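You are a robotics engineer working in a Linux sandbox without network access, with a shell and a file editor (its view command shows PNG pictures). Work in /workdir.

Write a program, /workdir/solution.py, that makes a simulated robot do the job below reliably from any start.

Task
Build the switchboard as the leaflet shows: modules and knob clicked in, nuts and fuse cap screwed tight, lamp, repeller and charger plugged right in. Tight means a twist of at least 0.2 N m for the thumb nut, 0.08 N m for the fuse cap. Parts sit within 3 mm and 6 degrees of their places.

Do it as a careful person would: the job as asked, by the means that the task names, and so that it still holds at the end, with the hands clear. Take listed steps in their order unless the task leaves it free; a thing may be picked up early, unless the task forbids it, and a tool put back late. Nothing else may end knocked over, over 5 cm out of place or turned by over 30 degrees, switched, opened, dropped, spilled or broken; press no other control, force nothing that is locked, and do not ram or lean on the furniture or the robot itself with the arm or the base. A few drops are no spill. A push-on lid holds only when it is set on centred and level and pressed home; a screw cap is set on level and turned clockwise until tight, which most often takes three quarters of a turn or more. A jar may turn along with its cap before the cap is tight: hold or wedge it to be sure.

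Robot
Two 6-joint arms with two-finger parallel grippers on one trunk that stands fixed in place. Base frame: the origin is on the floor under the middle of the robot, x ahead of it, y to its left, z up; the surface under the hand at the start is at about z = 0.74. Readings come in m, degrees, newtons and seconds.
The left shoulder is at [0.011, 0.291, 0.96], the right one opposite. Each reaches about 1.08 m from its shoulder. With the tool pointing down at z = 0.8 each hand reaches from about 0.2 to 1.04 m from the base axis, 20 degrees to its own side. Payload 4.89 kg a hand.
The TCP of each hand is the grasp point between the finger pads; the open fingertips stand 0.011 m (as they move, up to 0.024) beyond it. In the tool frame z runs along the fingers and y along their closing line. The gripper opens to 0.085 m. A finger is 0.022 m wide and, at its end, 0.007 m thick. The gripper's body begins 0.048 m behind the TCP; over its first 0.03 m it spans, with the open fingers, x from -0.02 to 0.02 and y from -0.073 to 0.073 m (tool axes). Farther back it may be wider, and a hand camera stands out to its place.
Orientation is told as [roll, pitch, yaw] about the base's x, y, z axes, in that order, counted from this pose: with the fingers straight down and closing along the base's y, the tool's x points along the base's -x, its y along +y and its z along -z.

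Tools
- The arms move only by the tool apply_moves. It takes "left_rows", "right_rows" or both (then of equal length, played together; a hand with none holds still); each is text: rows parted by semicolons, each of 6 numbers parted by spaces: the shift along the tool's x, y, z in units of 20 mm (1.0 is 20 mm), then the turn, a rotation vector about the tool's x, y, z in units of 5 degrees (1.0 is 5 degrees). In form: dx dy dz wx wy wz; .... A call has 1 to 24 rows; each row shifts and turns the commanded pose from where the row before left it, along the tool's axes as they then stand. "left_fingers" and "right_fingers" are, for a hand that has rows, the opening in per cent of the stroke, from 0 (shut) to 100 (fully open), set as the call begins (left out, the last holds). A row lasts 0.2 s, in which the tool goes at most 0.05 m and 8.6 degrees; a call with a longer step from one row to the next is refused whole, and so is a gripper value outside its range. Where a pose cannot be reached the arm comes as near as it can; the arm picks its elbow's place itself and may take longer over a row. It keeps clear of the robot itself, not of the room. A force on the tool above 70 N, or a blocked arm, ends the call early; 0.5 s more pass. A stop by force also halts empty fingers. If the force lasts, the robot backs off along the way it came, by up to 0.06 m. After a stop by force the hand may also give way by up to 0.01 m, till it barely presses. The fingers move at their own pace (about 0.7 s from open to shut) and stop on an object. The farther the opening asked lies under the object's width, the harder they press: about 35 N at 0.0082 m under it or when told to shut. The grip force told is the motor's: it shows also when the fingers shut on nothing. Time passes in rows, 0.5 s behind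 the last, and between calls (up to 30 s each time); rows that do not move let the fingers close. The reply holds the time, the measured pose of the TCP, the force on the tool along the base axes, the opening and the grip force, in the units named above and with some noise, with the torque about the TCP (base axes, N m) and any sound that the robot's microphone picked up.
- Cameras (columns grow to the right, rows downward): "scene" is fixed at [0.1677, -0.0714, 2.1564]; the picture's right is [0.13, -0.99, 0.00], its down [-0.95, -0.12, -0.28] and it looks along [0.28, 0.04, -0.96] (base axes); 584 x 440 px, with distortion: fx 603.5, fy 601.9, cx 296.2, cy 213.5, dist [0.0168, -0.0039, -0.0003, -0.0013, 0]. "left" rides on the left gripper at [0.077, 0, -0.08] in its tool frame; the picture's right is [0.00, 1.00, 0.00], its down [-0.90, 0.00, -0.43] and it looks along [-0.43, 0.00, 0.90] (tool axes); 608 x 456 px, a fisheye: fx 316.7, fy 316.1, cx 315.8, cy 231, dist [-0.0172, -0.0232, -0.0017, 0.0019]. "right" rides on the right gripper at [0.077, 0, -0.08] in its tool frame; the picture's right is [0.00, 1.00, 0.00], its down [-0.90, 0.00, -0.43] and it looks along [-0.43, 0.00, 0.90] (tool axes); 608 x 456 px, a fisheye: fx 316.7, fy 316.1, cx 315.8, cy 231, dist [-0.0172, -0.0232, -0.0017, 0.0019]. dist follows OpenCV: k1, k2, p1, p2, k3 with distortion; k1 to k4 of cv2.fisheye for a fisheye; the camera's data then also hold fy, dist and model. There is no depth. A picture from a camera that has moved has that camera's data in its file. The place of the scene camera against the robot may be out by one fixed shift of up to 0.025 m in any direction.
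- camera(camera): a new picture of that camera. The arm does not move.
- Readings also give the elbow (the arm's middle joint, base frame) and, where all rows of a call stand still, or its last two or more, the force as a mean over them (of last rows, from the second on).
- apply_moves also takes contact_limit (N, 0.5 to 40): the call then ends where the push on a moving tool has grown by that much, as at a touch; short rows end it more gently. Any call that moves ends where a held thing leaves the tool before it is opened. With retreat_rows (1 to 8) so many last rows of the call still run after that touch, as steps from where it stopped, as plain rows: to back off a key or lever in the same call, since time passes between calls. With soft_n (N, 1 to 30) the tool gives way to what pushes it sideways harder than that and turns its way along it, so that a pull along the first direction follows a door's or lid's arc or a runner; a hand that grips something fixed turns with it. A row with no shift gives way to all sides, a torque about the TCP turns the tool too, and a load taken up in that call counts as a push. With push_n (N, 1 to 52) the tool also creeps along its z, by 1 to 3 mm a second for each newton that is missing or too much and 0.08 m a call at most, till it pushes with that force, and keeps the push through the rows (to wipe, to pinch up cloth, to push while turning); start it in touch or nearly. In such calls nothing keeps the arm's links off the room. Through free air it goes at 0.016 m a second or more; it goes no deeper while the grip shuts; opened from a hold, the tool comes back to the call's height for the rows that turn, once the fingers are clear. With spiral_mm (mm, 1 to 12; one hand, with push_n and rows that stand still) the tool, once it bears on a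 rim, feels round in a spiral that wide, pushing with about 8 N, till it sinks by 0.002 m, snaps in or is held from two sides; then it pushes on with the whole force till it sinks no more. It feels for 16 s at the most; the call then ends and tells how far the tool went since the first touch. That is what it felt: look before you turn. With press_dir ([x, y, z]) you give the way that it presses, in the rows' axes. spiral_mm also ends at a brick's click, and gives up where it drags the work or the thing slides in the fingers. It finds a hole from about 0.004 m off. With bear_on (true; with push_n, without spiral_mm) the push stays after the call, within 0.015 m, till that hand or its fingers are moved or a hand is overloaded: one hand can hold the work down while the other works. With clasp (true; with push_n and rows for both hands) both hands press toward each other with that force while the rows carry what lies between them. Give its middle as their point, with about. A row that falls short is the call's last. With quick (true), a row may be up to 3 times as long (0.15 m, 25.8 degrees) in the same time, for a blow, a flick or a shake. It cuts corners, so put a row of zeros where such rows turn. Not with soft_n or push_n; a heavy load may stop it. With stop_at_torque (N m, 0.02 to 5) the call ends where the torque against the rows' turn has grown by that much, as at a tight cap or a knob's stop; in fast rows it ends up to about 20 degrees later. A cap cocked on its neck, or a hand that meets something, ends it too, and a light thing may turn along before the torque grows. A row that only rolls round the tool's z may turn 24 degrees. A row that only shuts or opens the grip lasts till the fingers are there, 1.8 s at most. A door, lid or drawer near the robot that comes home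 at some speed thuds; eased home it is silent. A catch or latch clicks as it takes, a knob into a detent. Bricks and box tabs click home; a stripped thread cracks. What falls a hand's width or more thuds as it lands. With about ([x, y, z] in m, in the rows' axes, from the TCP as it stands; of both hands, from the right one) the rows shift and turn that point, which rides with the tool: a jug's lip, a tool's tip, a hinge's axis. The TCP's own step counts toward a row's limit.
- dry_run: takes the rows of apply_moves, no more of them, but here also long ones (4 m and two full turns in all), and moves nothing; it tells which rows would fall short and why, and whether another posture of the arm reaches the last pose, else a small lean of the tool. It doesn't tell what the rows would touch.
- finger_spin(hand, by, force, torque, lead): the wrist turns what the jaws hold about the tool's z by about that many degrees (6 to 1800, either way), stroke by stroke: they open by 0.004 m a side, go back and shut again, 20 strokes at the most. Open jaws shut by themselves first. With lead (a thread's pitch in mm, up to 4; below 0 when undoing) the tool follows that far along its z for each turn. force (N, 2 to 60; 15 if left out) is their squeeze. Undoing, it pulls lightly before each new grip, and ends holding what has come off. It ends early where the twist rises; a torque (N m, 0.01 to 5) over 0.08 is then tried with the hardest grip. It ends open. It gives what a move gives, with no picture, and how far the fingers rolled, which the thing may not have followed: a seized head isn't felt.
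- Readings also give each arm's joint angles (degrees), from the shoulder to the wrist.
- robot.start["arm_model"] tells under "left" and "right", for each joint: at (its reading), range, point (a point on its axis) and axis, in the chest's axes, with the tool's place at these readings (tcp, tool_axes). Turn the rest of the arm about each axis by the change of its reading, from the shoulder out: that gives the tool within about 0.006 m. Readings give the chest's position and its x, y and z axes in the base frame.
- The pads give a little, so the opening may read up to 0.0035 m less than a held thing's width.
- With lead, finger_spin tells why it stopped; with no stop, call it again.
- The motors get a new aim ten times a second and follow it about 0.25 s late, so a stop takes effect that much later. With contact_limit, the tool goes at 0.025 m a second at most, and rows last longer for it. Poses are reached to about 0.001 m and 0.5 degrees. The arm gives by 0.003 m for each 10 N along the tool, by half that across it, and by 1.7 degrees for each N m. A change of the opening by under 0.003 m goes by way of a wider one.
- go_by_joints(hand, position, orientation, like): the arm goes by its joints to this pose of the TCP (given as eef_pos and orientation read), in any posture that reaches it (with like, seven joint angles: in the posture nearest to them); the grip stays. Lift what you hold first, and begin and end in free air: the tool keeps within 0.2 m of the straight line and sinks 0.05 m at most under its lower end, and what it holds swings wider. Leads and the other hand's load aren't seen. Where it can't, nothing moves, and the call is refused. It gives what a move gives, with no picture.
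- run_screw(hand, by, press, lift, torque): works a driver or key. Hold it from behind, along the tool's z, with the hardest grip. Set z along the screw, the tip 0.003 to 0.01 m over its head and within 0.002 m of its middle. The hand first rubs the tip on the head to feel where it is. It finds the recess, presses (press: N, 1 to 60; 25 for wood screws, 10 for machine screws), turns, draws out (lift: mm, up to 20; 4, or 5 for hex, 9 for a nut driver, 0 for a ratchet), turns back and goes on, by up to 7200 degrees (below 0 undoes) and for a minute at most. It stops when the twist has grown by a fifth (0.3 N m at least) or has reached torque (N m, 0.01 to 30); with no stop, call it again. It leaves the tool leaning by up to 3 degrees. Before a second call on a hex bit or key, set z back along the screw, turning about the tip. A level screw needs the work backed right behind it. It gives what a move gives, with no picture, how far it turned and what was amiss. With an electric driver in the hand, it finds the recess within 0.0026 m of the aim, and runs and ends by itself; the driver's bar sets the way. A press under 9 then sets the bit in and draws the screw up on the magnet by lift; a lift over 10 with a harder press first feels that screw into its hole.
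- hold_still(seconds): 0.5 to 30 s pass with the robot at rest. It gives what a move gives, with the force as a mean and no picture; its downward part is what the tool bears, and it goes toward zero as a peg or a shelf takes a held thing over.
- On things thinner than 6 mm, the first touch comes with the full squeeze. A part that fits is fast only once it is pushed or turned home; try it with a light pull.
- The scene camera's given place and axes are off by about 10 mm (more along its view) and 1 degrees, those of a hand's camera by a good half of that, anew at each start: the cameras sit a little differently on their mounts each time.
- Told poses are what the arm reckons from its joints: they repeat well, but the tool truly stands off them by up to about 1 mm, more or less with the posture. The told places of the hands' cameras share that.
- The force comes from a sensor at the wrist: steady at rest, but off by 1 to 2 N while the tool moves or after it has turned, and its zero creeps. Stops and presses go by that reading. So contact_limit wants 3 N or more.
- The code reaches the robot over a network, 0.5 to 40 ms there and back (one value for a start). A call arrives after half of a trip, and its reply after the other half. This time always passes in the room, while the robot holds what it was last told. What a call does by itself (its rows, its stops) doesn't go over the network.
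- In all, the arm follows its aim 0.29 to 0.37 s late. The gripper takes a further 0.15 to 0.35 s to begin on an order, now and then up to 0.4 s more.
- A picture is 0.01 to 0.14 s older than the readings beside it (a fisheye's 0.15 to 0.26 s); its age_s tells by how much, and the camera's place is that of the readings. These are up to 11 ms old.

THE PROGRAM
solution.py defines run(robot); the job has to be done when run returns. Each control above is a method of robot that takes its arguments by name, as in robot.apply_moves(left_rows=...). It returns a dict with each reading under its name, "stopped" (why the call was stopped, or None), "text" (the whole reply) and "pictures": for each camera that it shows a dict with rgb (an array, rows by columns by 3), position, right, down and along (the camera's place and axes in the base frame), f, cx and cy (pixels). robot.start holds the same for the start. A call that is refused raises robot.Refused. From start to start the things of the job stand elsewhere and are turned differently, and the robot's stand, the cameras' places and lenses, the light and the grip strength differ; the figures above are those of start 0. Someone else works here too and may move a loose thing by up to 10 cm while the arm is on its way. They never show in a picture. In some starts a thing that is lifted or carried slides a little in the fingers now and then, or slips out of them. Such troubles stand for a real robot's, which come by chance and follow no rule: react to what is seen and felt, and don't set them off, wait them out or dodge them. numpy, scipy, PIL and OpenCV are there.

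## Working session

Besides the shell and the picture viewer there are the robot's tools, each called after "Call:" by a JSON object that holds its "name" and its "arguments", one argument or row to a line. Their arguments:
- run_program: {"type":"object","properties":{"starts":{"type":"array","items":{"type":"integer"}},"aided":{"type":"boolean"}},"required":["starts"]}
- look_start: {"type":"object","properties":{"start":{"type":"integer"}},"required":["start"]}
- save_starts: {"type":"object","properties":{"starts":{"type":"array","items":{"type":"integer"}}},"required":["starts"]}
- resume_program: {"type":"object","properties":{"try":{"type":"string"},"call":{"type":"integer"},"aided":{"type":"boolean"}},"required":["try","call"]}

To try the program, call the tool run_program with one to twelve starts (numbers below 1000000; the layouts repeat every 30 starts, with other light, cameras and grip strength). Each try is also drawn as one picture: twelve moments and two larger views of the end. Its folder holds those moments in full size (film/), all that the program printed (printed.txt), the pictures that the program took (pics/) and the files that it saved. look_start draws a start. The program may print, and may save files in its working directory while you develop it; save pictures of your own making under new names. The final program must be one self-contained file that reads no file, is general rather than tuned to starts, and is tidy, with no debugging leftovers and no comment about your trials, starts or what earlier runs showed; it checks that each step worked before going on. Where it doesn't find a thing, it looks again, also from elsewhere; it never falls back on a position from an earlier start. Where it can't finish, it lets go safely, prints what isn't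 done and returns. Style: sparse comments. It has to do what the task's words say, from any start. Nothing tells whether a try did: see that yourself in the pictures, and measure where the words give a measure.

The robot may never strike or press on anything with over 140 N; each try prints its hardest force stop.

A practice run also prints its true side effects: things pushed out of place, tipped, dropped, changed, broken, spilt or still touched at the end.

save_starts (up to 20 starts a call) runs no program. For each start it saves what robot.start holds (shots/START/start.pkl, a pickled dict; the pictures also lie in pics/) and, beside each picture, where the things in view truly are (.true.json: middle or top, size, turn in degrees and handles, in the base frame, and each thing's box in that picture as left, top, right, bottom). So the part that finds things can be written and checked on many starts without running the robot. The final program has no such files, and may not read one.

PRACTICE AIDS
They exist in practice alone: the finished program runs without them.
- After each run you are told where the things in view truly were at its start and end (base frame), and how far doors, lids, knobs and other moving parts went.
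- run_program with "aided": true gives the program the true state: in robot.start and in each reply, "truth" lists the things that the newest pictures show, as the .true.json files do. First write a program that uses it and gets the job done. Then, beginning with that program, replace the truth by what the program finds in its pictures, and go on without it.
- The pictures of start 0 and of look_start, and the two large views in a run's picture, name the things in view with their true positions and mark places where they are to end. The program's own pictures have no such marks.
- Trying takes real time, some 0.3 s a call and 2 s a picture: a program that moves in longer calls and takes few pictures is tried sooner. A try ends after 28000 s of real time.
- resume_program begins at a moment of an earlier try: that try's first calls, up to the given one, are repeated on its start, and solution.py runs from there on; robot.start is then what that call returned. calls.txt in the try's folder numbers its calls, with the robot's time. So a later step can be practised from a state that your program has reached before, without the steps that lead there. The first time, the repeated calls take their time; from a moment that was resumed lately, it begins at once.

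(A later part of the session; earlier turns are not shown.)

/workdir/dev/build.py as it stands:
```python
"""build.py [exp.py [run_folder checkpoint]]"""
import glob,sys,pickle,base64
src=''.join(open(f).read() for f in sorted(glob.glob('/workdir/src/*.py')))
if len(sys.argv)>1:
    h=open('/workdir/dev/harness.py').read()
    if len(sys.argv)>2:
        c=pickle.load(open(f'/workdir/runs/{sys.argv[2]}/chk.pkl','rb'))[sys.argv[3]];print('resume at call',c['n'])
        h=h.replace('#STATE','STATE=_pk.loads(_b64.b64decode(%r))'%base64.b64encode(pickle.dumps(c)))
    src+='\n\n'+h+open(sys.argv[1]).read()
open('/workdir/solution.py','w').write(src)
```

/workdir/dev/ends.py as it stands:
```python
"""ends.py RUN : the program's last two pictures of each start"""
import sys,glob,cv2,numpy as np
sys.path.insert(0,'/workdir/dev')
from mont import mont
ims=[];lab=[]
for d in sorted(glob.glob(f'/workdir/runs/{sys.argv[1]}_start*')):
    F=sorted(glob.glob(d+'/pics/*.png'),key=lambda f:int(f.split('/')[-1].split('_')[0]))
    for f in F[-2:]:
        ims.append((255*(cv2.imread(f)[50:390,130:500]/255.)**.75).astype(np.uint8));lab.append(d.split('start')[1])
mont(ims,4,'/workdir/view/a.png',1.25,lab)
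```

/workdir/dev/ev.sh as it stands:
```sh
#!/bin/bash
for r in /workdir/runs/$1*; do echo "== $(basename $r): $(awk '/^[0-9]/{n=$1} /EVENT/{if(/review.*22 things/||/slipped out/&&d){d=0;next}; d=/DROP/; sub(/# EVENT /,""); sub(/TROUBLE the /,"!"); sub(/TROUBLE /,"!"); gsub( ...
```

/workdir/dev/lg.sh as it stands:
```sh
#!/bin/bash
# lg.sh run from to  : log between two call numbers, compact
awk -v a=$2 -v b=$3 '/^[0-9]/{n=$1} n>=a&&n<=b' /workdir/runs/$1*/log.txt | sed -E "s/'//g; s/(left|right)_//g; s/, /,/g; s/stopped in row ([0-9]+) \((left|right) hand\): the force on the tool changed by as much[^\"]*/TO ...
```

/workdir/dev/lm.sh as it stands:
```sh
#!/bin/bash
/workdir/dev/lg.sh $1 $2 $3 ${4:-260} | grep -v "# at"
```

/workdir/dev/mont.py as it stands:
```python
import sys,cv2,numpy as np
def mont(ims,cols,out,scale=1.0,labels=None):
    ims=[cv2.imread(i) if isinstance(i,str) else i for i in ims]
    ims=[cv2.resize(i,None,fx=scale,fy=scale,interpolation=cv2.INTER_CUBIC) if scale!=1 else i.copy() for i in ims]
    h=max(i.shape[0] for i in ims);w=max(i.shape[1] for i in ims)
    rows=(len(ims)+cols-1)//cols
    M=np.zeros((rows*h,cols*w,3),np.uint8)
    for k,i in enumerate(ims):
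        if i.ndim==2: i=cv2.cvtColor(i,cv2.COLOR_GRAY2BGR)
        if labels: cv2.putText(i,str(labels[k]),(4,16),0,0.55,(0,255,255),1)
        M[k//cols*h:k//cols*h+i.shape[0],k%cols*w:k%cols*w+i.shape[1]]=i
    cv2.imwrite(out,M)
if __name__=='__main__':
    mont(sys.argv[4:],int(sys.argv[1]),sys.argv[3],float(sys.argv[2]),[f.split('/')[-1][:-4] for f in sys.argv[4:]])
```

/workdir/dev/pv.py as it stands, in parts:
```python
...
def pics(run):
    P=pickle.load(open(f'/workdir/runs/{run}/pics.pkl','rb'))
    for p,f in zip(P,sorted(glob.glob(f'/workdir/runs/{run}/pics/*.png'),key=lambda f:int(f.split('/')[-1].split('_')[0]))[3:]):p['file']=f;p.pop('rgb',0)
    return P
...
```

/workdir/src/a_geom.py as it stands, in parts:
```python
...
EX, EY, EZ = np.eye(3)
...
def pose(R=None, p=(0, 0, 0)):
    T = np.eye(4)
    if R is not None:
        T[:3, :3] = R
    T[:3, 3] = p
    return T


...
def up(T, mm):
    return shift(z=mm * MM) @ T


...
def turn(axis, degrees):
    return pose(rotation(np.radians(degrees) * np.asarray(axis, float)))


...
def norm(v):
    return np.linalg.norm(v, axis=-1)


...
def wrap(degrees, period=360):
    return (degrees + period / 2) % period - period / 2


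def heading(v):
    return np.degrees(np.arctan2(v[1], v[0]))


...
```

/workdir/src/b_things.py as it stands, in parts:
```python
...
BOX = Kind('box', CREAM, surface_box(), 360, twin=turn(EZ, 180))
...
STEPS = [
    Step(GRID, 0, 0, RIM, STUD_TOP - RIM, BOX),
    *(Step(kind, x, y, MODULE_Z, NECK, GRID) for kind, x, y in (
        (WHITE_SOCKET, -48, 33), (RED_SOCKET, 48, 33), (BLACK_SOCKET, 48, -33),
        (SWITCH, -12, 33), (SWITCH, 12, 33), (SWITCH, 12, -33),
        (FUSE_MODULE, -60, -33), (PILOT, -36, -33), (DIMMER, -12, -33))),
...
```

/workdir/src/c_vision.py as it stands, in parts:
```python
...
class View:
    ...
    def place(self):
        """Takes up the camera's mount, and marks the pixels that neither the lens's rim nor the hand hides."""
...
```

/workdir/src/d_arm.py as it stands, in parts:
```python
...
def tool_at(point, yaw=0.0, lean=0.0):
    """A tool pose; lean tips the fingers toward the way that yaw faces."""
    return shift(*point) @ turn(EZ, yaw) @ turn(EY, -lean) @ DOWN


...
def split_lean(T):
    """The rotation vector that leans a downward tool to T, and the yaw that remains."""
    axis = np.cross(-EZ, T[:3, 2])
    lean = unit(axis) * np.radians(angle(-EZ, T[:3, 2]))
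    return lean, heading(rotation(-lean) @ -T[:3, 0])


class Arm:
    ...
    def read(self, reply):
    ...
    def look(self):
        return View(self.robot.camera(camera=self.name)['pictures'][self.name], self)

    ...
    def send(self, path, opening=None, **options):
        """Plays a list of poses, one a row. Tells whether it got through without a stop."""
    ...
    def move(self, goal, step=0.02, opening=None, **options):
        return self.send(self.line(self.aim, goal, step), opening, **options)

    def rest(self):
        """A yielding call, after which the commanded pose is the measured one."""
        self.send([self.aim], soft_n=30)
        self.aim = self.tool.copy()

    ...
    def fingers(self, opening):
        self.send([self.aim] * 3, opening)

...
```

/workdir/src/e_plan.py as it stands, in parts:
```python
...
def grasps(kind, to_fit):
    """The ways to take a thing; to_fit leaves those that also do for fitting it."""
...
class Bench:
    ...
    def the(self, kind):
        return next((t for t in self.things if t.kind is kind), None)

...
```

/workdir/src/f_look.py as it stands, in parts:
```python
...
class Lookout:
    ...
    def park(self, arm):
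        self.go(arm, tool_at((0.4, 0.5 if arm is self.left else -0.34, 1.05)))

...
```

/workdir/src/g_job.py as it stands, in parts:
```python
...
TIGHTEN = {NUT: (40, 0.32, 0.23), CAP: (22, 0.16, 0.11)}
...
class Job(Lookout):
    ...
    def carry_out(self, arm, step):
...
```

Call:
{"name": "run_program", "arguments": {
  "starts": [88,49,98,99,100,104,112,110],
  "aided": true
}}

```text
start 88: the program ran to its end; ended at 1879 s after 749 calls; force stops 0; side effects: none; picture: runs/035_start88/film.png
truly, at the start (base frame, m): surface box middle [0.547, 0.043, 0.777], turned 14.0 degrees; module grid middle [0.493, 0.347, 0.758], turned 122.0 degrees; cover plate middle [0.719, 0.338, 0.772], turned -93.0 degrees; cartridge fuse middle [0.521, -0.356, 0.76], turned -170.0 degrees; socket module middle [0.707, -0.134, 0.764], turned -103.0 degrees; switch module middle [0.593, -0.135, 0.766], turned -180.0 degrees; switch module middle [0.603, -0.199, 0.766], turned -90.0 degrees; socket module middle [0.688, -0.245, 0.764], turned -90.0 degrees; fuse module middle [0.603, -0.243, 0.77], turned -90.0 degrees; pilot module middle [0.603, -0.287, 0.765], turned -90.0 degrees; dimmer module middle [0.625, -0.331, 0.771], turned 65.0 degrees; switch module middle [0.561, -0.432, 0.762], turned 0.0 degrees; socket module middle [0.688, -0.32, 0.764], turned -90.0 degrees; thumb nut middle [0.532, -0.133, 0.755], turned 54.0 degrees; thumb nut middle [0.476, -0.216, 0.751], turned -124.0 degrees; fuse cap middle [0.523, -0.315, 0.76], turned -90.0 degrees
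truly, at the end (base frame, m): surface box middle [0.546, 0.043, 0.777], turned 14.0 degrees; module grid middle [0.547, 0.043, 0.792], turned 13.0 degrees; cover plate middle [0.547, 0.043, 0.81], turned -167.0 degrees; cartridge fuse middle [0.62, -0.335, 0.751], turned -90.0 degrees; socket module middle [0.493, 0.064, 0.794], turned -167.0 degrees; switch module middle [0.528, 0.072, 0.796], turned -167.0 degrees; switch module middle [0.551, 0.078, 0.795], turned -167.0 degrees; socket module middle [0.586, 0.086, 0.794], turned 13.0 degrees; fuse module middle [0.496, -0.003, 0.799], turned -166.0 degrees; pilot module middle [0.52, 0.003, 0.794], turned 13.0 degrees; dimmer module middle [0.543, 0.008, 0.8], turned 14.0 degrees; switch module middle [0.566, 0.014, 0.795], turned 14.0 degrees; socket module middle [0.601, 0.022, 0.794], turned 13.0 degrees; thumb nut middle [0.459, 0.022, 0.812], turned -1.0 degrees; thumb nut middle [0.634, 0.064, 0.812], turned -164.0 degrees; fuse cap middle [0.523, -0.315, 0.76], turned -90.0 degrees
Stopped: the box is not where it was
Not fitted: fuse, knob, fuse cap, charger, repeller, lamp
calls 749 pics 206 real 2093 cpu 206 45 events MB 413

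start 49: the program ran to its end; ended at 2398 s after 835 calls; force stops 0; side effects: switchboard switch2 on the floor; picture: runs/035_start49/film.png
truly, at the start (base frame, m): surface box middle [0.607, 0.035, 0.777], turned -150.0 degrees; module grid middle [0.526, 0.36, 0.755], turned 36.0 degrees; cover plate middle [0.772, 0.346, 0.772], turned -88.0 degrees; cartridge fuse middle [0.56, -0.485, 0.752], turned -94.0 degrees; socket module middle [0.738, -0.17, 0.764], turned -90.0 degrees; switch module middle [0.653, -0.155, 0.766], turned -90.0 degrees; switch module middle [0.653, -0.199, 0.766], turned -90.0 degrees; socket module middle [0.738, -0.245, 0.764], turned -90.0 degrees; fuse module middle [0.653, -0.243, 0.77], turned -90.0 degrees; pilot module middle [0.653, -0.287, 0.765], turned -90.0 degrees; dimmer module middle [0.643, -0.344, 0.771], turned -157.0 degrees; switch module middle [0.653, -0.489, 0.758], turned -174.0 degrees; socket module middle [0.769, -0.363, 0.764], turned -106.0 degrees; thumb nut middle [0.534, -0.147, 0.755], turned 135.0 degrees; thumb nut middle [0.537, -0.215, 0.755], turned 177.0 degrees; fuse cap middle [0.59, -0.363, 0.76], turned -147.0 degrees
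truly, at the end (base frame, m): surface box middle [0.607, 0.035, 0.777], turned -150.0 degrees; module grid middle [0.607, 0.034, 0.792], turned -150.0 degrees; cover plate middle [0.772, 0.346, 0.772], turned -88.0 degrees; cartridge fuse middle [0.56, -0.485, 0.752], turned -94.0 degrees; socket module middle [0.665, 0.03, 0.794], turned -150.0 degrees; switch module middle [0.614, 0.0, 0.795], turned 31.0 degrees; switch module middle [0.634, 0.012, 0.795], turned -149.0 degrees; socket module middle [0.582, -0.018, 0.794], turned 30.0 degrees; fuse module middle [0.653, -0.243, 0.77], turned -90.0 degrees; pilot module middle [0.653, -0.287, 0.765], turned -90.0 degrees; dimmer module middle [0.643, -0.344, 0.771], turned -157.0 degrees; switch module middle [0.433, -0.265, 0.011], turned 36.0 degrees; socket module middle [0.549, 0.039, 0.794], turned -150.0 degrees; thumb nut middle [0.534, -0.147, 0.755], turned 135.0 degrees; thumb nut middle [0.537, -0.215, 0.755], turned 178.0 degrees; fuse cap middle [0.59, -0.363, 0.76], turned -147.0 degrees
Stopped: the switch is not to be found
Not fitted: switch, fuse module, pilot light, dimmer, cover, thumb nut, thumb nut, fuse, knob, fuse cap, charger, repeller, lamp
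calls 835 pics 329 real 2546 cpu 789 142 events MB 415

start 98: the program ran to its end; ended at 2316 s after 1022 calls; force stops 0; side effects: none; picture: runs/035_start98/film.png
truly, at the start (base frame, m): surface box middle [0.533, -0.056, 0.777], turned 178.0 degrees; module grid middle [0.485, 0.237, 0.756], turned 4.0 degrees; cover plate middle [0.686, 0.278, 0.772], turned -88.0 degrees; cartridge fuse middle [0.536, -0.533, 0.752], turned 94.0 degrees; socket module middle [0.688, -0.27, 0.764], turned -90.0 degrees; switch module middle [0.603, -0.255, 0.766], turned -90.0 degrees; switch module middle [0.603, -0.299, 0.766], turned -90.0 degrees; socket module middle [0.688, -0.345, 0.764], turned -90.0 degrees; fuse module middle [0.603, -0.343, 0.77], turned -90.0 degrees; pilot module middle [0.603, -0.387, 0.765], turned -90.0 degrees; dimmer module middle [0.624, -0.458, 0.771], turned -31.0 degrees; switch module middle [0.598, -0.548, 0.758], turned -152.0 degrees; socket module middle [0.688, -0.42, 0.764], turned -90.0 degrees; thumb nut middle [0.517, -0.223, 0.751], turned 69.0 degrees; thumb nut middle [0.446, -0.345, 0.747], turned -144.0 degrees; fuse cap middle [0.51, -0.407, 0.76], turned 13.0 degrees
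truly, at the end (base frame, m): surface box middle [0.533, -0.056, 0.777], turned 178.0 degrees; module grid middle [0.532, -0.056, 0.792], turned 178.0 degrees; cover plate middle [0.533, -0.056, 0.81], turned -2.0 degrees; cartridge fuse middle [0.594, -0.025, 0.823], turned 124.0 degrees; socket module middle [0.579, -0.091, 0.794], turned -2.0 degrees; switch module middle [0.519, -0.088, 0.795], turned 178.0 degrees; switch module middle [0.543, -0.089, 0.795], turned -2.0 degrees; socket module middle [0.483, -0.088, 0.794], turned -2.0 degrees; fuse module middle [0.593, -0.025, 0.8], turned -2.0 degrees; pilot module middle [0.569, -0.024, 0.794], turned -1.0 degrees; dimmer module middle [0.545, -0.024, 0.8], turned -2.0 degrees; switch module middle [0.521, -0.022, 0.796], turned 178.0 degrees; socket module middle [0.485, -0.022, 0.794], turned -2.0 degrees; thumb nut middle [0.443, -0.053, 0.812], turned 46.0 degrees; thumb nut middle [0.623, -0.058, 0.812], turned -111.0 degrees; fuse cap middle [0.593, -0.025, 0.827], turned 42.0 degrees
nut -110.0->-111.0 [0.11, 0.1, 0.12, 0.12, 0.1, 0.2, 0.16, 0.07, 0.18, 0.24]; nut 46.0->46.0 [0.15, 0.23]; cap 44.0->42.0 [0.08, 0.08, 0.1]
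{'cA': 0, 'cB0': 0, 'cB': 0, 'cC': 0, 'cD': 0, 'kA': 0, 'kB0': 0, 'kB': 0, 'kC': 0, 'kD': 0}
All parts are fitted.
calls 1022 pics 181 real 3009 cpu 119 13 events MB 418

start 99: the program ran to its end; ended at 1822 s after 706 calls; force stops 0; side effects: none; picture: runs/035_start99/film.png
truly, at the start (base frame, m): surface box middle [0.439, 0.024, 0.777], turned -23.0 degrees; module grid middle [0.494, 0.386, 0.759], turned 52.0 degrees; cover plate middle [0.701, 0.375, 0.772], turned -91.0 degrees; cartridge fuse middle [0.583, -0.433, 0.752], turned 11.0 degrees; socket module middle [0.702, -0.139, 0.764], turned 42.0 degrees; switch module middle [0.625, -0.134, 0.766], turned -34.0 degrees; switch module middle [0.603, -0.199, 0.766], turned -90.0 degrees; socket module middle [0.674, -0.24, 0.764], turned 103.0 degrees; fuse module middle [0.603, -0.243, 0.77], turned -90.0 degrees; pilot module middle [0.603, -0.287, 0.765], turned -90.0 degrees; dimmer module middle [0.603, -0.331, 0.771], turned -90.0 degrees; switch module middle [0.603, -0.375, 0.766], turned -90.0 degrees; socket module middle [0.688, -0.32, 0.764], turned -90.0 degrees; thumb nut middle [0.501, -0.184, 0.755], turned 5.0 degrees; thumb nut middle [0.476, -0.237, 0.751], turned 98.0 degrees; fuse cap middle [0.434, -0.307, 0.752], turned -46.0 degrees
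truly, at the end (base frame, m): surface box middle [0.438, 0.024, 0.777], turned -23.0 degrees; module grid middle [0.438, 0.023, 0.792], turned -24.0 degrees; cover plate middle [0.438, 0.023, 0.81], turned 156.0 degrees; cartridge fuse middle [0.362, 0.043, 0.811], turned 89.0 degrees; socket module middle [0.407, 0.073, 0.794], turned 157.0 degrees; switch module middle [0.436, -0.011, 0.795], turned -24.0 degrees; switch module middle [0.462, 0.049, 0.795], turned 156.0 degrees; socket module middle [0.495, 0.034, 0.794], turned 156.0 degrees; fuse module middle [0.37, 0.018, 0.799], turned -24.0 degrees; pilot module middle [0.391, 0.008, 0.794], turned 156.0 degrees; dimmer module middle [0.414, -0.002, 0.8], turned 157.0 degrees; switch module middle [0.44, 0.059, 0.795], turned -24.0 degrees; socket module middle [0.468, -0.026, 0.794], turned -23.0 degrees; thumb nut middle [0.356, 0.059, 0.812], turned -17.0 degrees; thumb nut middle [0.521, -0.012, 0.812], turned 107.0 degrees; fuse cap middle [0.434, -0.307, 0.752], turned -46.0 degrees
Stopped: the fuse cannot be taken
Not fitted: fuse, knob, fuse cap, charger, repeller, lamp
calls 706 pics 205 real 1953 cpu 182 47 events MB 413

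start 100: the program ran to its end; ended at 2645 s after 1163 calls; force stops 0; side effects: none; picture: runs/035_start100/film.png
truly, at the start (base frame, m): surface box middle [0.562, 0.025, 0.777], turned 8.0 degrees; module grid middle [0.574, 0.308, 0.755], turned 155.0 degrees; cover plate middle [0.821, 0.319, 0.772], turned -93.0 degrees; cartridge fuse middle [0.588, -0.399, 0.76], turned 118.0 degrees; socket module middle [0.788, -0.17, 0.764], turned -90.0 degrees; switch module middle [0.691, -0.133, 0.766], turned 79.0 degrees; switch module middle [0.703, -0.199, 0.766], turned -90.0 degrees; socket module middle [0.788, -0.245, 0.764], turned -90.0 degrees; fuse module middle [0.703, -0.243, 0.77], turned -90.0 degrees; pilot module middle [0.703, -0.287, 0.765], turned -90.0 degrees; dimmer module middle [0.703, -0.331, 0.771], turned -90.0 degrees; switch module middle [0.697, -0.394, 0.766], turned 75.0 degrees; socket module middle [0.788, -0.32, 0.764], turned -90.0 degrees; thumb nut middle [0.627, -0.192, 0.755], turned 58.0 degrees; thumb nut middle [0.477, -0.204, 0.747], turned -74.0 degrees; fuse cap middle [0.599, -0.34, 0.76], turned -105.0 degrees
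truly, at the end (base frame, m): surface box middle [0.561, 0.021, 0.777], turned 7.0 degrees; module grid middle [0.561, 0.021, 0.792], turned 7.0 degrees; cover plate middle [0.56, 0.022, 0.81], turned -173.0 degrees; cartridge fuse middle [0.506, -0.019, 0.823], turned 119.0 degrees; socket module middle [0.509, 0.048, 0.794], turned 7.0 degrees; switch module middle [0.569, 0.056, 0.795], turned 7.0 degrees; switch module middle [0.577, -0.01, 0.795], turned -173.0 degrees; socket module middle [0.604, 0.06, 0.794], turned 7.0 degrees; fuse module middle [0.506, -0.019, 0.8], turned -172.0 degrees; pilot module middle [0.529, -0.015, 0.794], turned -173.0 degrees; dimmer module middle [0.553, -0.013, 0.8], turned 7.0 degrees; switch module middle [0.545, 0.053, 0.795], turned -173.0 degrees; socket module middle [0.613, -0.005, 0.794], turned 7.0 degrees; thumb nut middle [0.472, 0.01, 0.812], turned 14.0 degrees; thumb nut middle [0.65, 0.033, 0.812], turned -99.0 degrees; fuse cap middle [0.505, -0.019, 0.827], turned 36.0 degrees
nut 14.0->14.0 [-0.02, 0.09, 0.08, 0.07, 0.06, 0.08, 0.03, 0.01, 0.01, 0.0, 0.05, 0.06]; nut -96.0->-100.0 [0.16, 0.15, 0.14, 0.16, 0.13, 0.19, 0.17, 0.14, 0.19, 0.14, 0.11, 0.17]; cap 37.0->36.0 [0.09, 0.11]
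{'cA': 0, 'cB0': 0, 'cB': 0, 'cC': 1, 'cD': 0, 'kA': 0, 'kB0': 0, 'kB': 3, 'kC': 0, 'kD': 2}
All parts are fitted.
1 of the fitted parts may not be clicked in.
calls 1163 pics 223 real 3436 cpu 138 30 events MB 412

start 104: the program ran to its end; ended at 2563 s after 1161 calls; force stops 0; side effects: none; picture: runs/035_start104/film.png
truly, at the start (base frame, m): surface box middle [0.54, 0.024, 0.777], turned -1.0 degrees; module grid middle [0.593, 0.276, 0.759], turned -57.0 degrees; cover plate middle [0.801, 0.281, 0.772], turned -90.0 degrees; cartridge fuse middle [0.682, -0.445, 0.752], turned -128.0 degrees; socket module middle [0.774, -0.151, 0.764], turned -49.0 degrees; switch module middle [0.703, -0.155, 0.766], turned -90.0 degrees; switch module middle [0.703, -0.199, 0.766], turned -90.0 degrees; socket module middle [0.772, -0.236, 0.764], turned 131.0 degrees; fuse module middle [0.703, -0.243, 0.77], turned -90.0 degrees; pilot module middle [0.703, -0.287, 0.765], turned -90.0 degrees; dimmer module middle [0.703, -0.331, 0.771], turned -90.0 degrees; switch module middle [0.773, -0.502, 0.758], turned 124.0 degrees; socket module middle [0.78, -0.357, 0.764], turned 58.0 degrees; thumb nut middle [0.47, -0.12, 0.747], turned -155.0 degrees; thumb nut middle [0.574, -0.225, 0.75], turned 99.0 degrees; fuse cap middle [0.597, -0.3, 0.76], turned -157.0 degrees
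truly, at the end (base frame, m): surface box middle [0.54, 0.024, 0.777], turned -1.0 degrees; module grid middle [0.54, 0.025, 0.792], turned -1.0 degrees; cover plate middle [0.541, 0.025, 0.81], turned -1.0 degrees; cartridge fuse middle [0.48, -0.007, 0.823], turned -36.0 degrees; socket module middle [0.493, 0.059, 0.794], turned -1.0 degrees; switch module middle [0.529, 0.058, 0.795], turned 179.0 degrees; switch module middle [0.553, 0.058, 0.795], turned 180.0 degrees; socket module middle [0.589, 0.057, 0.794], turned 178.0 degrees; fuse module middle [0.48, -0.007, 0.8], turned 177.0 degrees; pilot module middle [0.504, -0.007, 0.794], turned 179.0 degrees; dimmer module middle [0.528, -0.008, 0.8], turned -1.0 degrees; switch module middle [0.552, -0.008, 0.796], turned 179.0 degrees; socket module middle [0.588, -0.009, 0.794], turned 179.0 degrees; thumb nut middle [0.63, 0.023, 0.812], turned 178.0 degrees; thumb nut middle [0.45, 0.026, 0.812], turned 114.0 degrees; fuse cap middle [0.48, -0.007, 0.827], turned -98.0 degrees
nut 114.0->114.0 [0.24]; nut 178.0->177.0 [0.09, 0.17, 0.22]; cap -96.0->-99.0 [0.06, 0.06, 0.05, 0.07, 0.09, 0.17]
{'cA': 0, 'cB0': 0, 'cB': 0, 'cC': 0, 'cD': 0, 'kA': 0, 'kB0': 0, 'kB': 0, 'kC': 0, 'kD': 0}
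All parts are fitted.
calls 1161 pics 236 real 3065 cpu 125 41 events MB 421

start 112: the program ran to its end; ended at 2532 s after 1188 calls; force stops 0; side effects: none; picture: runs/035_start112/film.png
truly, at the start (base frame, m): surface box middle [0.587, 0.034, 0.777], turned 18.0 degrees; module grid middle [0.522, 0.346, 0.754], turned 176.0 degrees; cover plate middle [0.775, 0.335, 0.772], turned -90.0 degrees; cartridge fuse middle [0.536, -0.368, 0.76], turned -8.0 degrees; socket module middle [0.724, -0.163, 0.764], turned -11.0 degrees; switch module middle [0.632, -0.144, 0.766], turned -50.0 degrees; switch module middle [0.653, -0.199, 0.766], turned -90.0 degrees; socket module middle [0.721, -0.241, 0.764], turned -136.0 degrees; fuse module middle [0.653, -0.243, 0.77], turned -90.0 degrees; pilot module middle [0.594, -0.298, 0.765], turned 134.0 degrees; dimmer module middle [0.637, -0.349, 0.771], turned 83.0 degrees; switch module middle [0.69, -0.453, 0.758], turned -2.0 degrees; socket module middle [0.738, -0.32, 0.764], turned -90.0 degrees; thumb nut middle [0.419, -0.134, 0.747], turned -150.0 degrees; thumb nut middle [0.509, -0.181, 0.747], turned -137.0 degrees; fuse cap middle [0.379, -0.266, 0.752], turned -113.0 degrees
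truly, at the end (base frame, m): surface box middle [0.586, 0.034, 0.777], turned 18.0 degrees; module grid middle [0.587, 0.033, 0.792], turned 18.0 degrees; cover plate middle [0.587, 0.033, 0.81], turned -162.0 degrees; socket module middle [0.531, 0.049, 0.794], turned 18.0 degrees; switch module middle [0.588, 0.069, 0.795], turned 18.0 degrees; switch module middle [0.565, 0.061, 0.795], turned -161.0 degrees; socket module middle [0.622, 0.08, 0.794], turned -162.0 degrees; fuse module middle [0.541, -0.017, 0.8], turned 17.0 degrees; pilot module middle [0.563, -0.009, 0.794], turned -161.0 degrees; dimmer module middle [0.586, -0.002, 0.8], turned 18.0 degrees; switch module middle [0.609, 0.006, 0.796], turned 19.0 degrees; socket module middle [0.643, 0.017, 0.794], turned 19.0 degrees; thumb nut middle [0.501, 0.005, 0.812], turned 156.0 degrees; thumb nut middle [0.672, 0.062, 0.812], turned -178.0 degrees; fuse cap middle [0.541, -0.017, 0.827], turned -146.0 degrees; dimmer knob middle [0.586, -0.002, 0.821], turned 20.0 degrees
nut 158.0->156.0 [0.14, 0.17, 0.16, 0.19, 0.24]; nut -175.0->-178.0 [0.16, 0.15, 0.19, 0.16, 0.12, 0.17, 0.21, 0.21, 0.18, 0.11, 0.22]; cap -143.0->-146.0 [0.08, 0.08, 0.07, 0.07, 0.06, 0.09, 0.13]
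{'cA': 0, 'cB0': 0, 'cB': 0, 'cC': 2, 'cD': 0, 'kA': 0, 'kB0': 0, 'kB': 0, 'kC': 0, 'kD': 0}
All parts are fitted.
calls 1188 pics 233 real 3169 cpu 152 40 events MB 418

start 110: the program ran to its end; ended at 1782 s after 747 calls; force stops 0; side effects: none; picture: runs/035_start110/film.png
truly, at the start (base frame, m): surface box middle [0.612, 0.025, 0.777], turned -5.0 degrees; module grid middle [0.492, 0.329, 0.756], turned 10.0 degrees; cover plate middle [0.683, 0.344, 0.772], turned -78.0 degrees; cartridge fuse middle [0.493, -0.371, 0.76], turned 178.0 degrees; socket module middle [0.691, -0.12, 0.762], turned 163.0 degrees; switch module middle [0.58, -0.143, 0.766], turned 113.0 degrees; switch module middle [0.603, -0.199, 0.766], turned -90.0 degrees; socket module middle [0.688, -0.245, 0.764], turned -90.0 degrees; fuse module middle [0.603, -0.243, 0.77], turned -90.0 degrees; pilot module middle [0.603, -0.287, 0.765], turned -90.0 degrees; dimmer module middle [0.603, -0.331, 0.771], turned -90.0 degrees; switch module middle [0.666, -0.481, 0.758], turned 147.0 degrees; socket module middle [0.688, -0.32, 0.764], turned -90.0 degrees; thumb nut middle [0.407, -0.122, 0.747], turned -71.0 degrees; thumb nut middle [0.529, -0.236, 0.755], turned -159.0 degrees; fuse cap middle [0.417, -0.216, 0.752], turned -160.0 degrees
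truly, at the end (base frame, m): surface box middle [0.611, 0.024, 0.777], turned -5.0 degrees; module grid middle [0.611, 0.024, 0.792], turned -5.0 degrees; cover plate middle [0.612, 0.024, 0.81], turned -5.0 degrees; cartridge fuse middle [0.611, -0.316, 0.751], turned 90.0 degrees; socket module middle [0.567, 0.061, 0.794], turned 175.0 degrees; switch module middle [0.62, -0.01, 0.795], turned 175.0 degrees; switch module middle [0.602, 0.058, 0.795], turned 175.0 degrees; socket module middle [0.662, 0.052, 0.794], turned -5.0 degrees; fuse module middle [0.549, -0.004, 0.799], turned 176.0 degrees; pilot module middle [0.573, -0.005, 0.794], turned -5.0 degrees; dimmer module middle [0.597, -0.008, 0.8], turned -5.0 degrees; switch module middle [0.626, 0.056, 0.795], turned 175.0 degrees; socket module middle [0.656, -0.013, 0.794], turned -5.0 degrees; thumb nut middle [0.701, 0.017, 0.812], turned -128.0 degrees; thumb nut middle [0.522, 0.032, 0.812], turned 149.0 degrees; fuse cap middle [0.417, -0.216, 0.752], turned -160.0 degrees
Stopped: the box is not where it was
Not fitted: fuse, knob, fuse cap, charger, repeller, lamp
calls 747 pics 191 real 1855 cpu 118 37 events MB 419
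```

```bash
cd /workdir
dev/ev.sh 035 900 | cut -c1-900; for r in 100 112; do grep "finger_spin" runs/035_start$r/log.txt | sed "s/'//g; s/right_//g; s/  */ /g" | cut -c1-330; done
```

```text
== 035_start100: 50:DROP grid; 60:box 18 105 45 -13 12 26 s72 l90; 80:!grid slipped out; 87:box 15 112 38 -16 6 18 s73 l90; 159:DROP red socket; 169:box 73 -22 57 -0 0 163 s80 l85; 233:!switch has moved; 240:gone switch; 256:DROP switch; 266:box -7 -142 8 14 -87 -158 s78 l62; 278:detour switch; 295:detour switch; 602:detour knob; 650:SHIFT 47 40 0; 653:!box is not where it was; 667:refound 560 20 7; 705:detour charger; 749:detour repeller; 
== 035_start104: 51:DROP grid; 61:box 16 110 39 -15 -7 -23 s78 l90; 127:!red socket has moved; 134:gone red socket; 247:detour switch; 271:SHIFT -44 26 0; 274:!box is not where it was; 288:refound 539 24 -1; 327:DROP fuse module; 337:box -39 -55 57 0 -0 3 s75 l88; 467:!nut slipped out; 474:box None; 531:DROP nut; 541:box 50 -36 69 -1 -0 109 s80 l75; 598:DROP fuse; 608:box -60 -32 80 1 -1 -4 s62 l60; 697:DROP charger; 707:box 181 -161 18 103 -5 -168 s86 l79; 755:DROP repeller; 765:box 199 -136 15 2 -0 136 s82 l84; 
== 035_start110: 155:!something is in the way of the fingers; 188:detour switch; 232:gone switch; 274:DROP fuse module; 284:box -18 -175 8 -0 2 55 s71 l87; 357:DROP dimmer; 367:box -29 -134 9 -6 -87 -45 s70 l62; 379:detour dimmer; 396:detour dimmer; 448:DROP cover; 458:box 40 98 39 35 -1 -178 s72 l92; 580:SHIFT 11 -28 0; 582:DROP fuse; 592:!box is not where it was; 603:refound 611 23 -5; 607:box -53 -105 3 88 8 -0 s67 l91; 619:detour fuse; 635:detour fuse; 651:detour fuse; 667:detour fuse; 683:detour fuse; 699:detour fuse; 715:detour fuse; 732:detour fuse; 
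== 035_start112: 78:DROP white socket; 88:box 23 -125 -0 0 0 162 s89 l91; 213:DROP switch; 223:box 12 33 51 -5 -0 -179 s82 l75; 261:detour switch; 391:DROP cover; 401:box 96 91 47 9 -16 -161 s74 l91; 482:SHIFT -18 -31 0; 484:DROP nut; 494:!box is not where it was; 505:refound 586 34 18; 509:box 62 -36 69 0 -1 -21 s87 l69; 583:detour knob; 585:!knob has moved; 592:gone knob; 608:DROP knob; 618:box None; 690:detour charger; 735:detour repeller; 760:DROP repeller; 770:box -66 -114 19 87 0 48 s78 l78; 
== 035_start49: 102:SHIFT -43 -43 0; 105:!box is not where it was; 119:refound 607 35 -149; 208:DROP switch; 218:box 44 220 44 178 0 -175 s81 l61; 230:detour switch; 247:detour switch; 291:detour switch; 315:DROP switch; 325:box None; 329:rev 21; 333:rev 21; 337:rev 21; 341:rev 21; 345:rev 21; 349:rev 21; 353:rev 21; 357:rev 21; 361:rev 21; 366:rev 21; 370:rev 21; 374:rev 21; 378:rev 21; 382:rev 21; 386:rev 21; 386:!switch is not to be found; 393:box None; 397:rev 21; 401:rev 21; 405:rev 21; 409:rev 21; 413:rev 21; 417:rev 21; 421:rev 21; 426:rev 21; 430:rev 21; 434:rev 21; 438:rev 21; 442:rev 21; 446:rev 21; 446:!switch is not to be found; 453:box None; 457:rev 21; 461:rev 21; 465:rev 21; 469:rev 21; 477:gone switch; 485:gone switch; 493:gone switch; 497:gone switch; 501:rev 21; 505:rev 21; 510:rev 21; 514:rev 21; 518:rev 21; 522:rev 21; 526:rev 21; 530:rev 21; 530:!switch is not to be 
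== 035_start88: 104:DROP red socket; 114:box 49 6 58 0 0 171 s79 l85; 231:gone switch; 239:gone switch; 243:rev 21; 248:rev 21; 252:rev 21; 256:rev 21; 260:rev 21; 264:rev 21; 268:rev 21; 272:rev 21; 277:rev 21; 281:rev 21; 285:rev 21; 289:rev 21; 293:rev 21; 297:rev 21; 297:!switch is not to be found; 304:box None; 308:rev 21; 316:detour switch; 333:detour switch; 521:detour nut; 580:SHIFT -20 -3 0; 582:DROP fuse; 592:!box is not where it was; 603:refound 546 42 13; 607:box None; 619:detour fuse; 636:detour fuse; 653:detour fuse; 669:detour fuse; 686:detour fuse; 702:detour fuse; 718:detour fuse; 735:detour fuse; 
== 035_start98: 78:DROP white socket; 88:box -48 32 38 -0 -1 179 s77 l92; 106:prod white socket -> 1; 147:SHIFT 26 -60 0; 150:!box is not where it was; 164:refound 533 -56 178; 418:detour nut; 560:detour charger; 628:prod repeller -> 12; 636:detour lamp; 
== 035_start99: 177:SHIFT 5 -64 0; 180:!box is not where it was; 194:refound 438 23 -23; 258:DROP fuse module; 268:box 207 -176 24 78 1 -118 s64 l73; 280:detour fuse module; 358:DROP dimmer; 368:box 79 -197 17 79 0 -147 s66 l63; 380:detour dimmer; 492:detour nut; 554:DROP fuse; 564:box -66 -8 74 106 6 -74 s66 l91; 577:detour fuse FAILS; 581:!fuse cannot be taken; 588:box -66 -6 72 91 6 -63 s60 l91; 592:detour fuse FAILS; 596:!fuse cannot be taken; 603:box -89 -16 67 71 2 111 s62 l88; 607:detour fuse FAILS; 611:!fuse cannot be taken; 618:box -90 -14 68 76 -4 104 s65 l91; 622:detour fuse FAILS; 626:!fuse cannot be taken; 633:box -66 -7 74 105 9 -68 s63 l92; 637:detour fuse FAILS; 641:!fuse cannot be taken; 648:box -66 -8 73 102 12 -72 s67 l91; 652:detour fuse FAILS; 656:!fuse cannot be taken; 663:box -69 -6 71 -120 -55 140 s65 l91; 667:detour fuse FAILS; 671:!fuse cannot be taken; 678:box 
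518 t1136 r finger_spin {by: 800, force: 15, torque: 0.08, lead: 1} p[473.4 10.9 838.3] o[0.7, -0.6, 2.8] F[0.6, -4.4, -1.4] M[0.66, 0.03, -0.02] w38.4 g0.2 [fingers rolled: 800.0, strokes: 6]
520 t1191 r finger_spin {by: 800, force: 15, torque: 0.08, lead: 1} p[473.1 11.1 835.5] o[0.1, -0.6, -76.9] F[0.0, -0.9, -0.3] M[0.12, 0.0, 0.0] w38.4 g0.0 [fingers rolled: 800.0, strokes: 6]
522 t1239 r finger_spin {by: 800, force: 15, torque: 0.08, lead: 1} p[473.1 11.1 836.9] o[0.0, -0.6, 22.7] F[1.1, -5.3, -1.4] M[0.79, 0.1, -0.01] w38.4 g0.0 [fingers rolled: 420.0, strokes: 5, stopped: the twist at the wrist rose to the torque asked for]
524 t1248 r finger_spin {by: 45, force: 40, torque: 0.32, lead: 1} p[473.2 11.1 836.8] o[-0.2, -0.1, -22.3] F[0.8, -3.1, -0.8] M[0.45, 0.07, -0.02] w38.9 g0.1 [fingers rolled: 45.0, strokes: 1]
526 t1262 r finger_spin {by: 45, force: 40, torque: 0.23, lead: 1} p[473.1 11.1 838. ] o[0.1, 0.4, -32.9] F[0.1, -2.8, -1.4] M[0.41, -0.02, -0.01] w38.9 g0.0 [fingers rolled: 7.0, strokes: 2, stopped: the twist at the wrist rose to the torque asked for]
557 t1392 r finger_spin {by: 800, force: 15, torque: 0.08, lead: 1} p[650.8 31.6 833.8] o[-0.3, 1.4, 14.8] F[1.0, -4.8, -1.0] M[0.73, 0.07, 0.01] w38.4 g0.1 [fingers rolled: 800.0, strokes: 6]
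559 t1448 r finger_spin {by: 800, force: 15, torque: 0.08, lead: 1} p[650.3 31.9 834.8] o[-0.3, 0.1, -64.9] F[0.1, -1.7, 0.0] M[0.25, 0.01, 0.0] w38.4 g0.1 [fingers rolled: 800.0, strokes: 6]
561 t1496 r finger_spin {by: 800, force: 15, torque: 0.08, lead: 1} p[650.1 31.6 835.9] o[-0.3, 0.0, 27.6] F[1.1, -5.7, -0.9] M[0.85, 0.07, -0.01] w38.4 g0.0 [fingers rolled: 440.0, strokes: 5, stopped: the twist at the wrist rose to the torque asked for]
563 t1505 r finger_spin {by: 45, force: 40, torque: 0.32, lead: 1} p[649.9 31.7 836.9] o[0.0, 0.0, -17.5] F[1.0, -3.6, -0.5] M[0.53, 0.09, -0.01] w38.9 g0.0 [fingers rolled: 45.0, strokes: 1]
565 t1520 r finger_spin {by: 45, force: 40, torque: 0.23, lead: 1} p[649.8 31.8 837. ] o[0.0, 0.0, -25.1] F[0.7, -3.3, -0.2] M[0.47, 0.07, -0.01] w38.9 g0.0 [fingers rolled: 0.0, strokes: 2, stopped: the twist at the wrist rose to the torque asked for]
688 t1809 r finger_spin {by: 800, force: 15, torque: 0.08, lead: 1} p[504.9 -19.5 850.5] o[-0.1, 0.5, 17.2] F[1.1, -4.9, -1.3] M[0.72, 0.1, -0.03] w35.3 g0.0 [fingers rolled: 800.0, strokes: 6]
690 t1836 r finger_spin {by: 800, force: 15, torque: 0.08, lead: 1} p[505.2 -19.6 851.3] o[0.4, 0.0, 45.0] F[1.2, -6.1, -0.8] M[0.93, 0.06, -0.03] w35.3 g0.1 [fingers rolled: 141.0, strokes: 4, stopped: the twist at the wrist rose to the torque asked for]
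692 t1850 r finger_spin {by: 45, force: 22, torque: 0.16, lead: 1} p[505.1 -19.6 851.2] o[-0.1, 0.2, 29.2] F[1.4, -5.3, -1.2] M[0.8, 0.09, -0.03] w35.3 g0.0 [fingers rolled: 12.0, strokes: 2, stopped: the twist at the wrist rose to the torque asked for]
456 t944 r finger_spin {by: 800, force: 15, torque: 0.08, lead: 1} p[500.7 5.3 842.3] o[1.5, -0.2, -1.2] F[0.2, -0.9, -0.9] M[0.01, 0.09, 0.06] w38.3 g0.1 [fingers rolled: 800.0, strokes: 6]
458 t998 r finger_spin {by: 800, force: 15, torque: 0.08, lead: 1} p[500.6 5.8 837.1] o[0.2, 1.0, -81.1] F[-0.4, -0.4, -0.4] M[0.03, -0.05, -0.01] w38.3 g0.1 [fingers rolled: 800.0, strokes: 6]
460 t1046 r finger_spin {by: 800, force: 15, torque: 0.08, lead: 1} p[500.4 6.3 839.8] o[-0.5, 0.1, 17.5] F[-0.1, -1.3, -1.9] M[0.03, 0.06, 0.07] w38.3 g0.0 [fingers rolled: 424.0, strokes: 5, stopped: the twist at the wrist rose to the torque asked for]
462 t1060 r finger_spin {by: 45, force: 40, torque: 0.32, lead: 1} p[500.7 6.1 840.1] o[0.1, -0.1, -9.4] F[-0.5, -0.7, -1.3] M[0.0, -0.01, 0.04] w38.3 g0.1 [fingers rolled: 23.0, strokes: 2, stopped: the twist at the wrist rose to the torque asked for]
539 t1262 r finger_spin {by: 800, force: 15, torque: 0.08, lead: 1} p[670.9 62.7 843.3] o[-0.1, 1.1, -1.7] F[0.6, -0.6, -1.4] M[-0.04, 0.15, 0.09] w38.3 g0.1 [fingers rolled: 800.0, strokes: 6]
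541 t1315 r finger_spin {by: 800, force: 15, torque: 0.08, lead: 1} p[671.3 63. 837.1] o[-0.5, 0.1, -81.6] F[0.1, -0.4, -1.2] M[0.03, 0.01, 0.02] w38.3 g0.3 [fingers rolled: 800.0, strokes: 6]
543 t1361 r finger_spin {by: 800, force: 15, torque: 0.08, lead: 1} p[671.4 62.7 838.6] o[-0.1, 0.3, 14.7] F[-0.1, -1.4, -1.8] M[0.03, 0.07, 0.09] w38.3 g0.0 [fingers rolled: 424.0, strokes: 5, stopped: the twist at the wrist rose to the torque asked for]
545 t1376 r finger_spin {by: 45, force: 40, torque: 0.32, lead: 1} p[671.4 62.5 839.6] o[0.2, -0.1, -12.4] F[-0.3, -0.8, -1.6] M[0.01, 0.03, 0.07] w38.3 g0.1 [fingers rolled: 23.0, strokes: 2, stopped: the twist at the wrist rose to the torque asked for]
673 t1666 r finger_spin {by: 800, force: 15, torque: 0.08, lead: 1} p[541. -16.2 853.1] o[0.0, 0.5, -2.2] F[-0.4, 0.0, -1.5] M[-0.13, -0.01, 0.05] w34.7 g0.1 [fingers rolled: 800.0, strokes: 6]
675 t1691 r finger_spin {by: 800, force: 15, torque: 0.08, lead: 1} p[540.2 -15.6 853.7] o[-0.2, -0.2, 23.9] F[0.1, -0.3, -1.8] M[-0.11, 0.12, 0.08] w34.7 g0.1 [fingers rolled: 144.0, strokes: 4, stopped: the twist at the wrist rose to the torque asked for]
677 t1705 r finger_spin {by: 45, force: 22, torque: 0.16, lead: 1} p[540.3 -15.7 854.9] o[-0.1, -0.2, 7.9] F[-0.4, -0.3, -1.1] M[-0.1, 0.01, 0.06] w35.3 g0.1 [fingers rolled: 8.0, strokes: 2, stopped: the twist at the wrist rose to the torque asked for]
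```

```bash
cd /workdir && cat > dev/e10.py <<'E'
# torque against angle for the nuts and the cap
_ALL=list(STEPS)
def _work(j):
    for i in(0,7,10,11,12,13,15):
        s=STEPS[i]
        if s in j.done:continue
        arm=j.left if s.kind.large else j.right
        j.carry_out(arm,s)
        if i<11 or i==15:j.park(arm)
Job.work=_work
_tight=Job.tighten;_N=[]
def _t(j,arm,kind,place):
    def yaw():
        arm.look();c=[q for q in SPY.truth if q['name']==kind.name and norm((np.array(q['centre'])-place[:3,3])[:2])<.01]
        return int(c[0]['yaw']) if c else 999
    def spin(by,force,torque):
        r=arm.read(j.robot.finger_spin(hand=arm.name,by=by,force=force,torque=torque,lead=1));arm.aim=arm.tool.copy()
        arm.move(tool_at((*arm.tool[:2,3],level),split_lean(arm.tool)[1]));return r
    _N.append(kind);arm.held=None;level=up(place@grasps(kind,True)[0].pose,2)[2,3]
    for _ in range(5):
        if spin(800,15,.08)['stopped']:break
    y0=yaw();out=[kind.name,'y0',y0,'box',round(heading(j.bench.the(BOX).pose[:3,0]))]
    if len(_N)>1:
        sq,ample,least=TIGHTEN[kind];r=spin(45,sq,ample);out.append('spin%s:%d'%('S' if r['stopped'] else '-',wrap(y0-yaw())))
    arm.move(arm.aim@turn(EZ,-60-arm.roll) if arm.roll>-60 else arm.aim);arm.rest();arm.fingers(0);out.append('g%.0f'%arm.reply['right_finger_force'])
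    for tq in (.06,.1,.15,.2,.25,.3,.35,.4,.5):
        r0=arm.roll;ok=arm.send([arm.aim@turn(EZ,i+1) for i in range(16)],stop_at_torque=tq);d=arm.roll-r0;snd='CRACK'*('crack' in arm.reply['text']);arm.aim=arm.tool.copy()
        out.append('%s%s/%.0f:%d%s'%(tq,'-' if ok else 'S',d,wrap(y0-yaw()),snd))
    for tq in(.4,.6):
        r=spin(45,60,tq);out.append('spin %s %s:%d%s'%(tq,(r['stopped'] or '')[-26:],wrap(y0-yaw()),'CRACK'*('crack' in r['text'])))
    print(*out)
Job.tighten=_t
E
python dev/build.py dev/e10.py; dev/lm.sh 035_start88 226 240 200 | grep "^#"; dev/lm.sh 035_start88 306 317 200 | grep "^#"; dev/lm.sh 035_start110 615 652 220 | grep "^#"
```

```text
# fit sight_box [67,68] 0.3 -0.4 0.5 -0.1 -0.0 -0.0 s0.70
# refine study switch [69,70] 0.6 -1.4 -0.5 -0.1 -0.4 -0.3 s0.55 l0.49
# EVENT gone switch
# EVENT review 560.7 -432.6 760.8 -> 22 things
# refine study switch [73,74] 0.3 0.1 0.1 -0.1 -0.6 -0.2 s0.54 l0.48
# EVENT gone switch
# EVENT review 546.6 42.8 777.2 -> 21 things
# EVENT review 600.0 -250.0 740.0 -> 22 things
# refine study switch [109,110] 0.3 1.2 -1.3 1.5 -0.3 0.2 s0.51 l0.51
# study switch 561.0 -414.8 757.3 78.6 -0.1 -0.7
# plan None
# plan None
# plan (cost 0.59 lean 90 w23 slack 6/3,0.0 14.1 27.2 90.0 90.0 0.0,411.7 -336.0 763.0 90.0 0.0 90.0)
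# EVENT detour switch
# EVENT review 492.4 -371.1 748.4 -> 22 things
# refine study fuse [167,168] -1.3 -0.2 -0.1 -0.5 9.4 -12.0 s0.75 l0.87
# study fuse 547.7 -76.5 743.3 180.0 -88.8 -86.4
# plan None
# plan None
# plan (cost 0.47 lean 90 w6.3 slack 6/3,22.8 0.0 12.5 0.0 -90.0 0.0,622.5 -316.0 751.1 0.0 -90.0 0.0)
# EVENT detour fuse
# refine grip fuse [169] 0.1 -0.1 -0.2 -0.9 0.1 0.0 s0.77 l0.76
# refine grip fuse [167,168,169,169] 0.4 0.0 0.1 -0.7 0.6 -5.3 s0.77 l0.85
# STEP 13 fuse
# refine study fuse [170,171] -0.7 -1.0 0.8 -0.5 -0.1 -5.2 s0.80 l0.93
# study fuse 622.1 -316.7 751.2 -0.0 -90.0 -0.7
# plan None
# plan None
# plan (cost 0.39 lean 90 w6.3 slack 6/3,22.8 0.0 12.5 0.0 -90.0 0.0,622.5 -316.0 751.1 0.0 -90.0 0.0)
# EVENT detour fuse
# refine grip fuse [172] 0.2 0.3 -0.0 1.3 -0.0 0.0 s0.84 l0.85
# refine grip fuse [170,171,172,172] 0.2 0.3 -0.0 1.0 -0.6 1.9 s0.81 l0.92
# STEP 13 fuse
# refine study fuse [173,174] 0.1 -1.0 0.6 -1.1 -0.9 -6.8 s0.81 l0.95
# study fuse 622.8 -317.1 751.1 180.0 -90.0 179.1
# plan None
# plan None
# plan (cost 0.52 lean 100 w6.3 slack 6/3,22.5 0.0 8.5 0.0 -80.0 0.0,622.5 -316.0 751.1 0.0 -90.0 0.0)
# EVENT detour fuse
```

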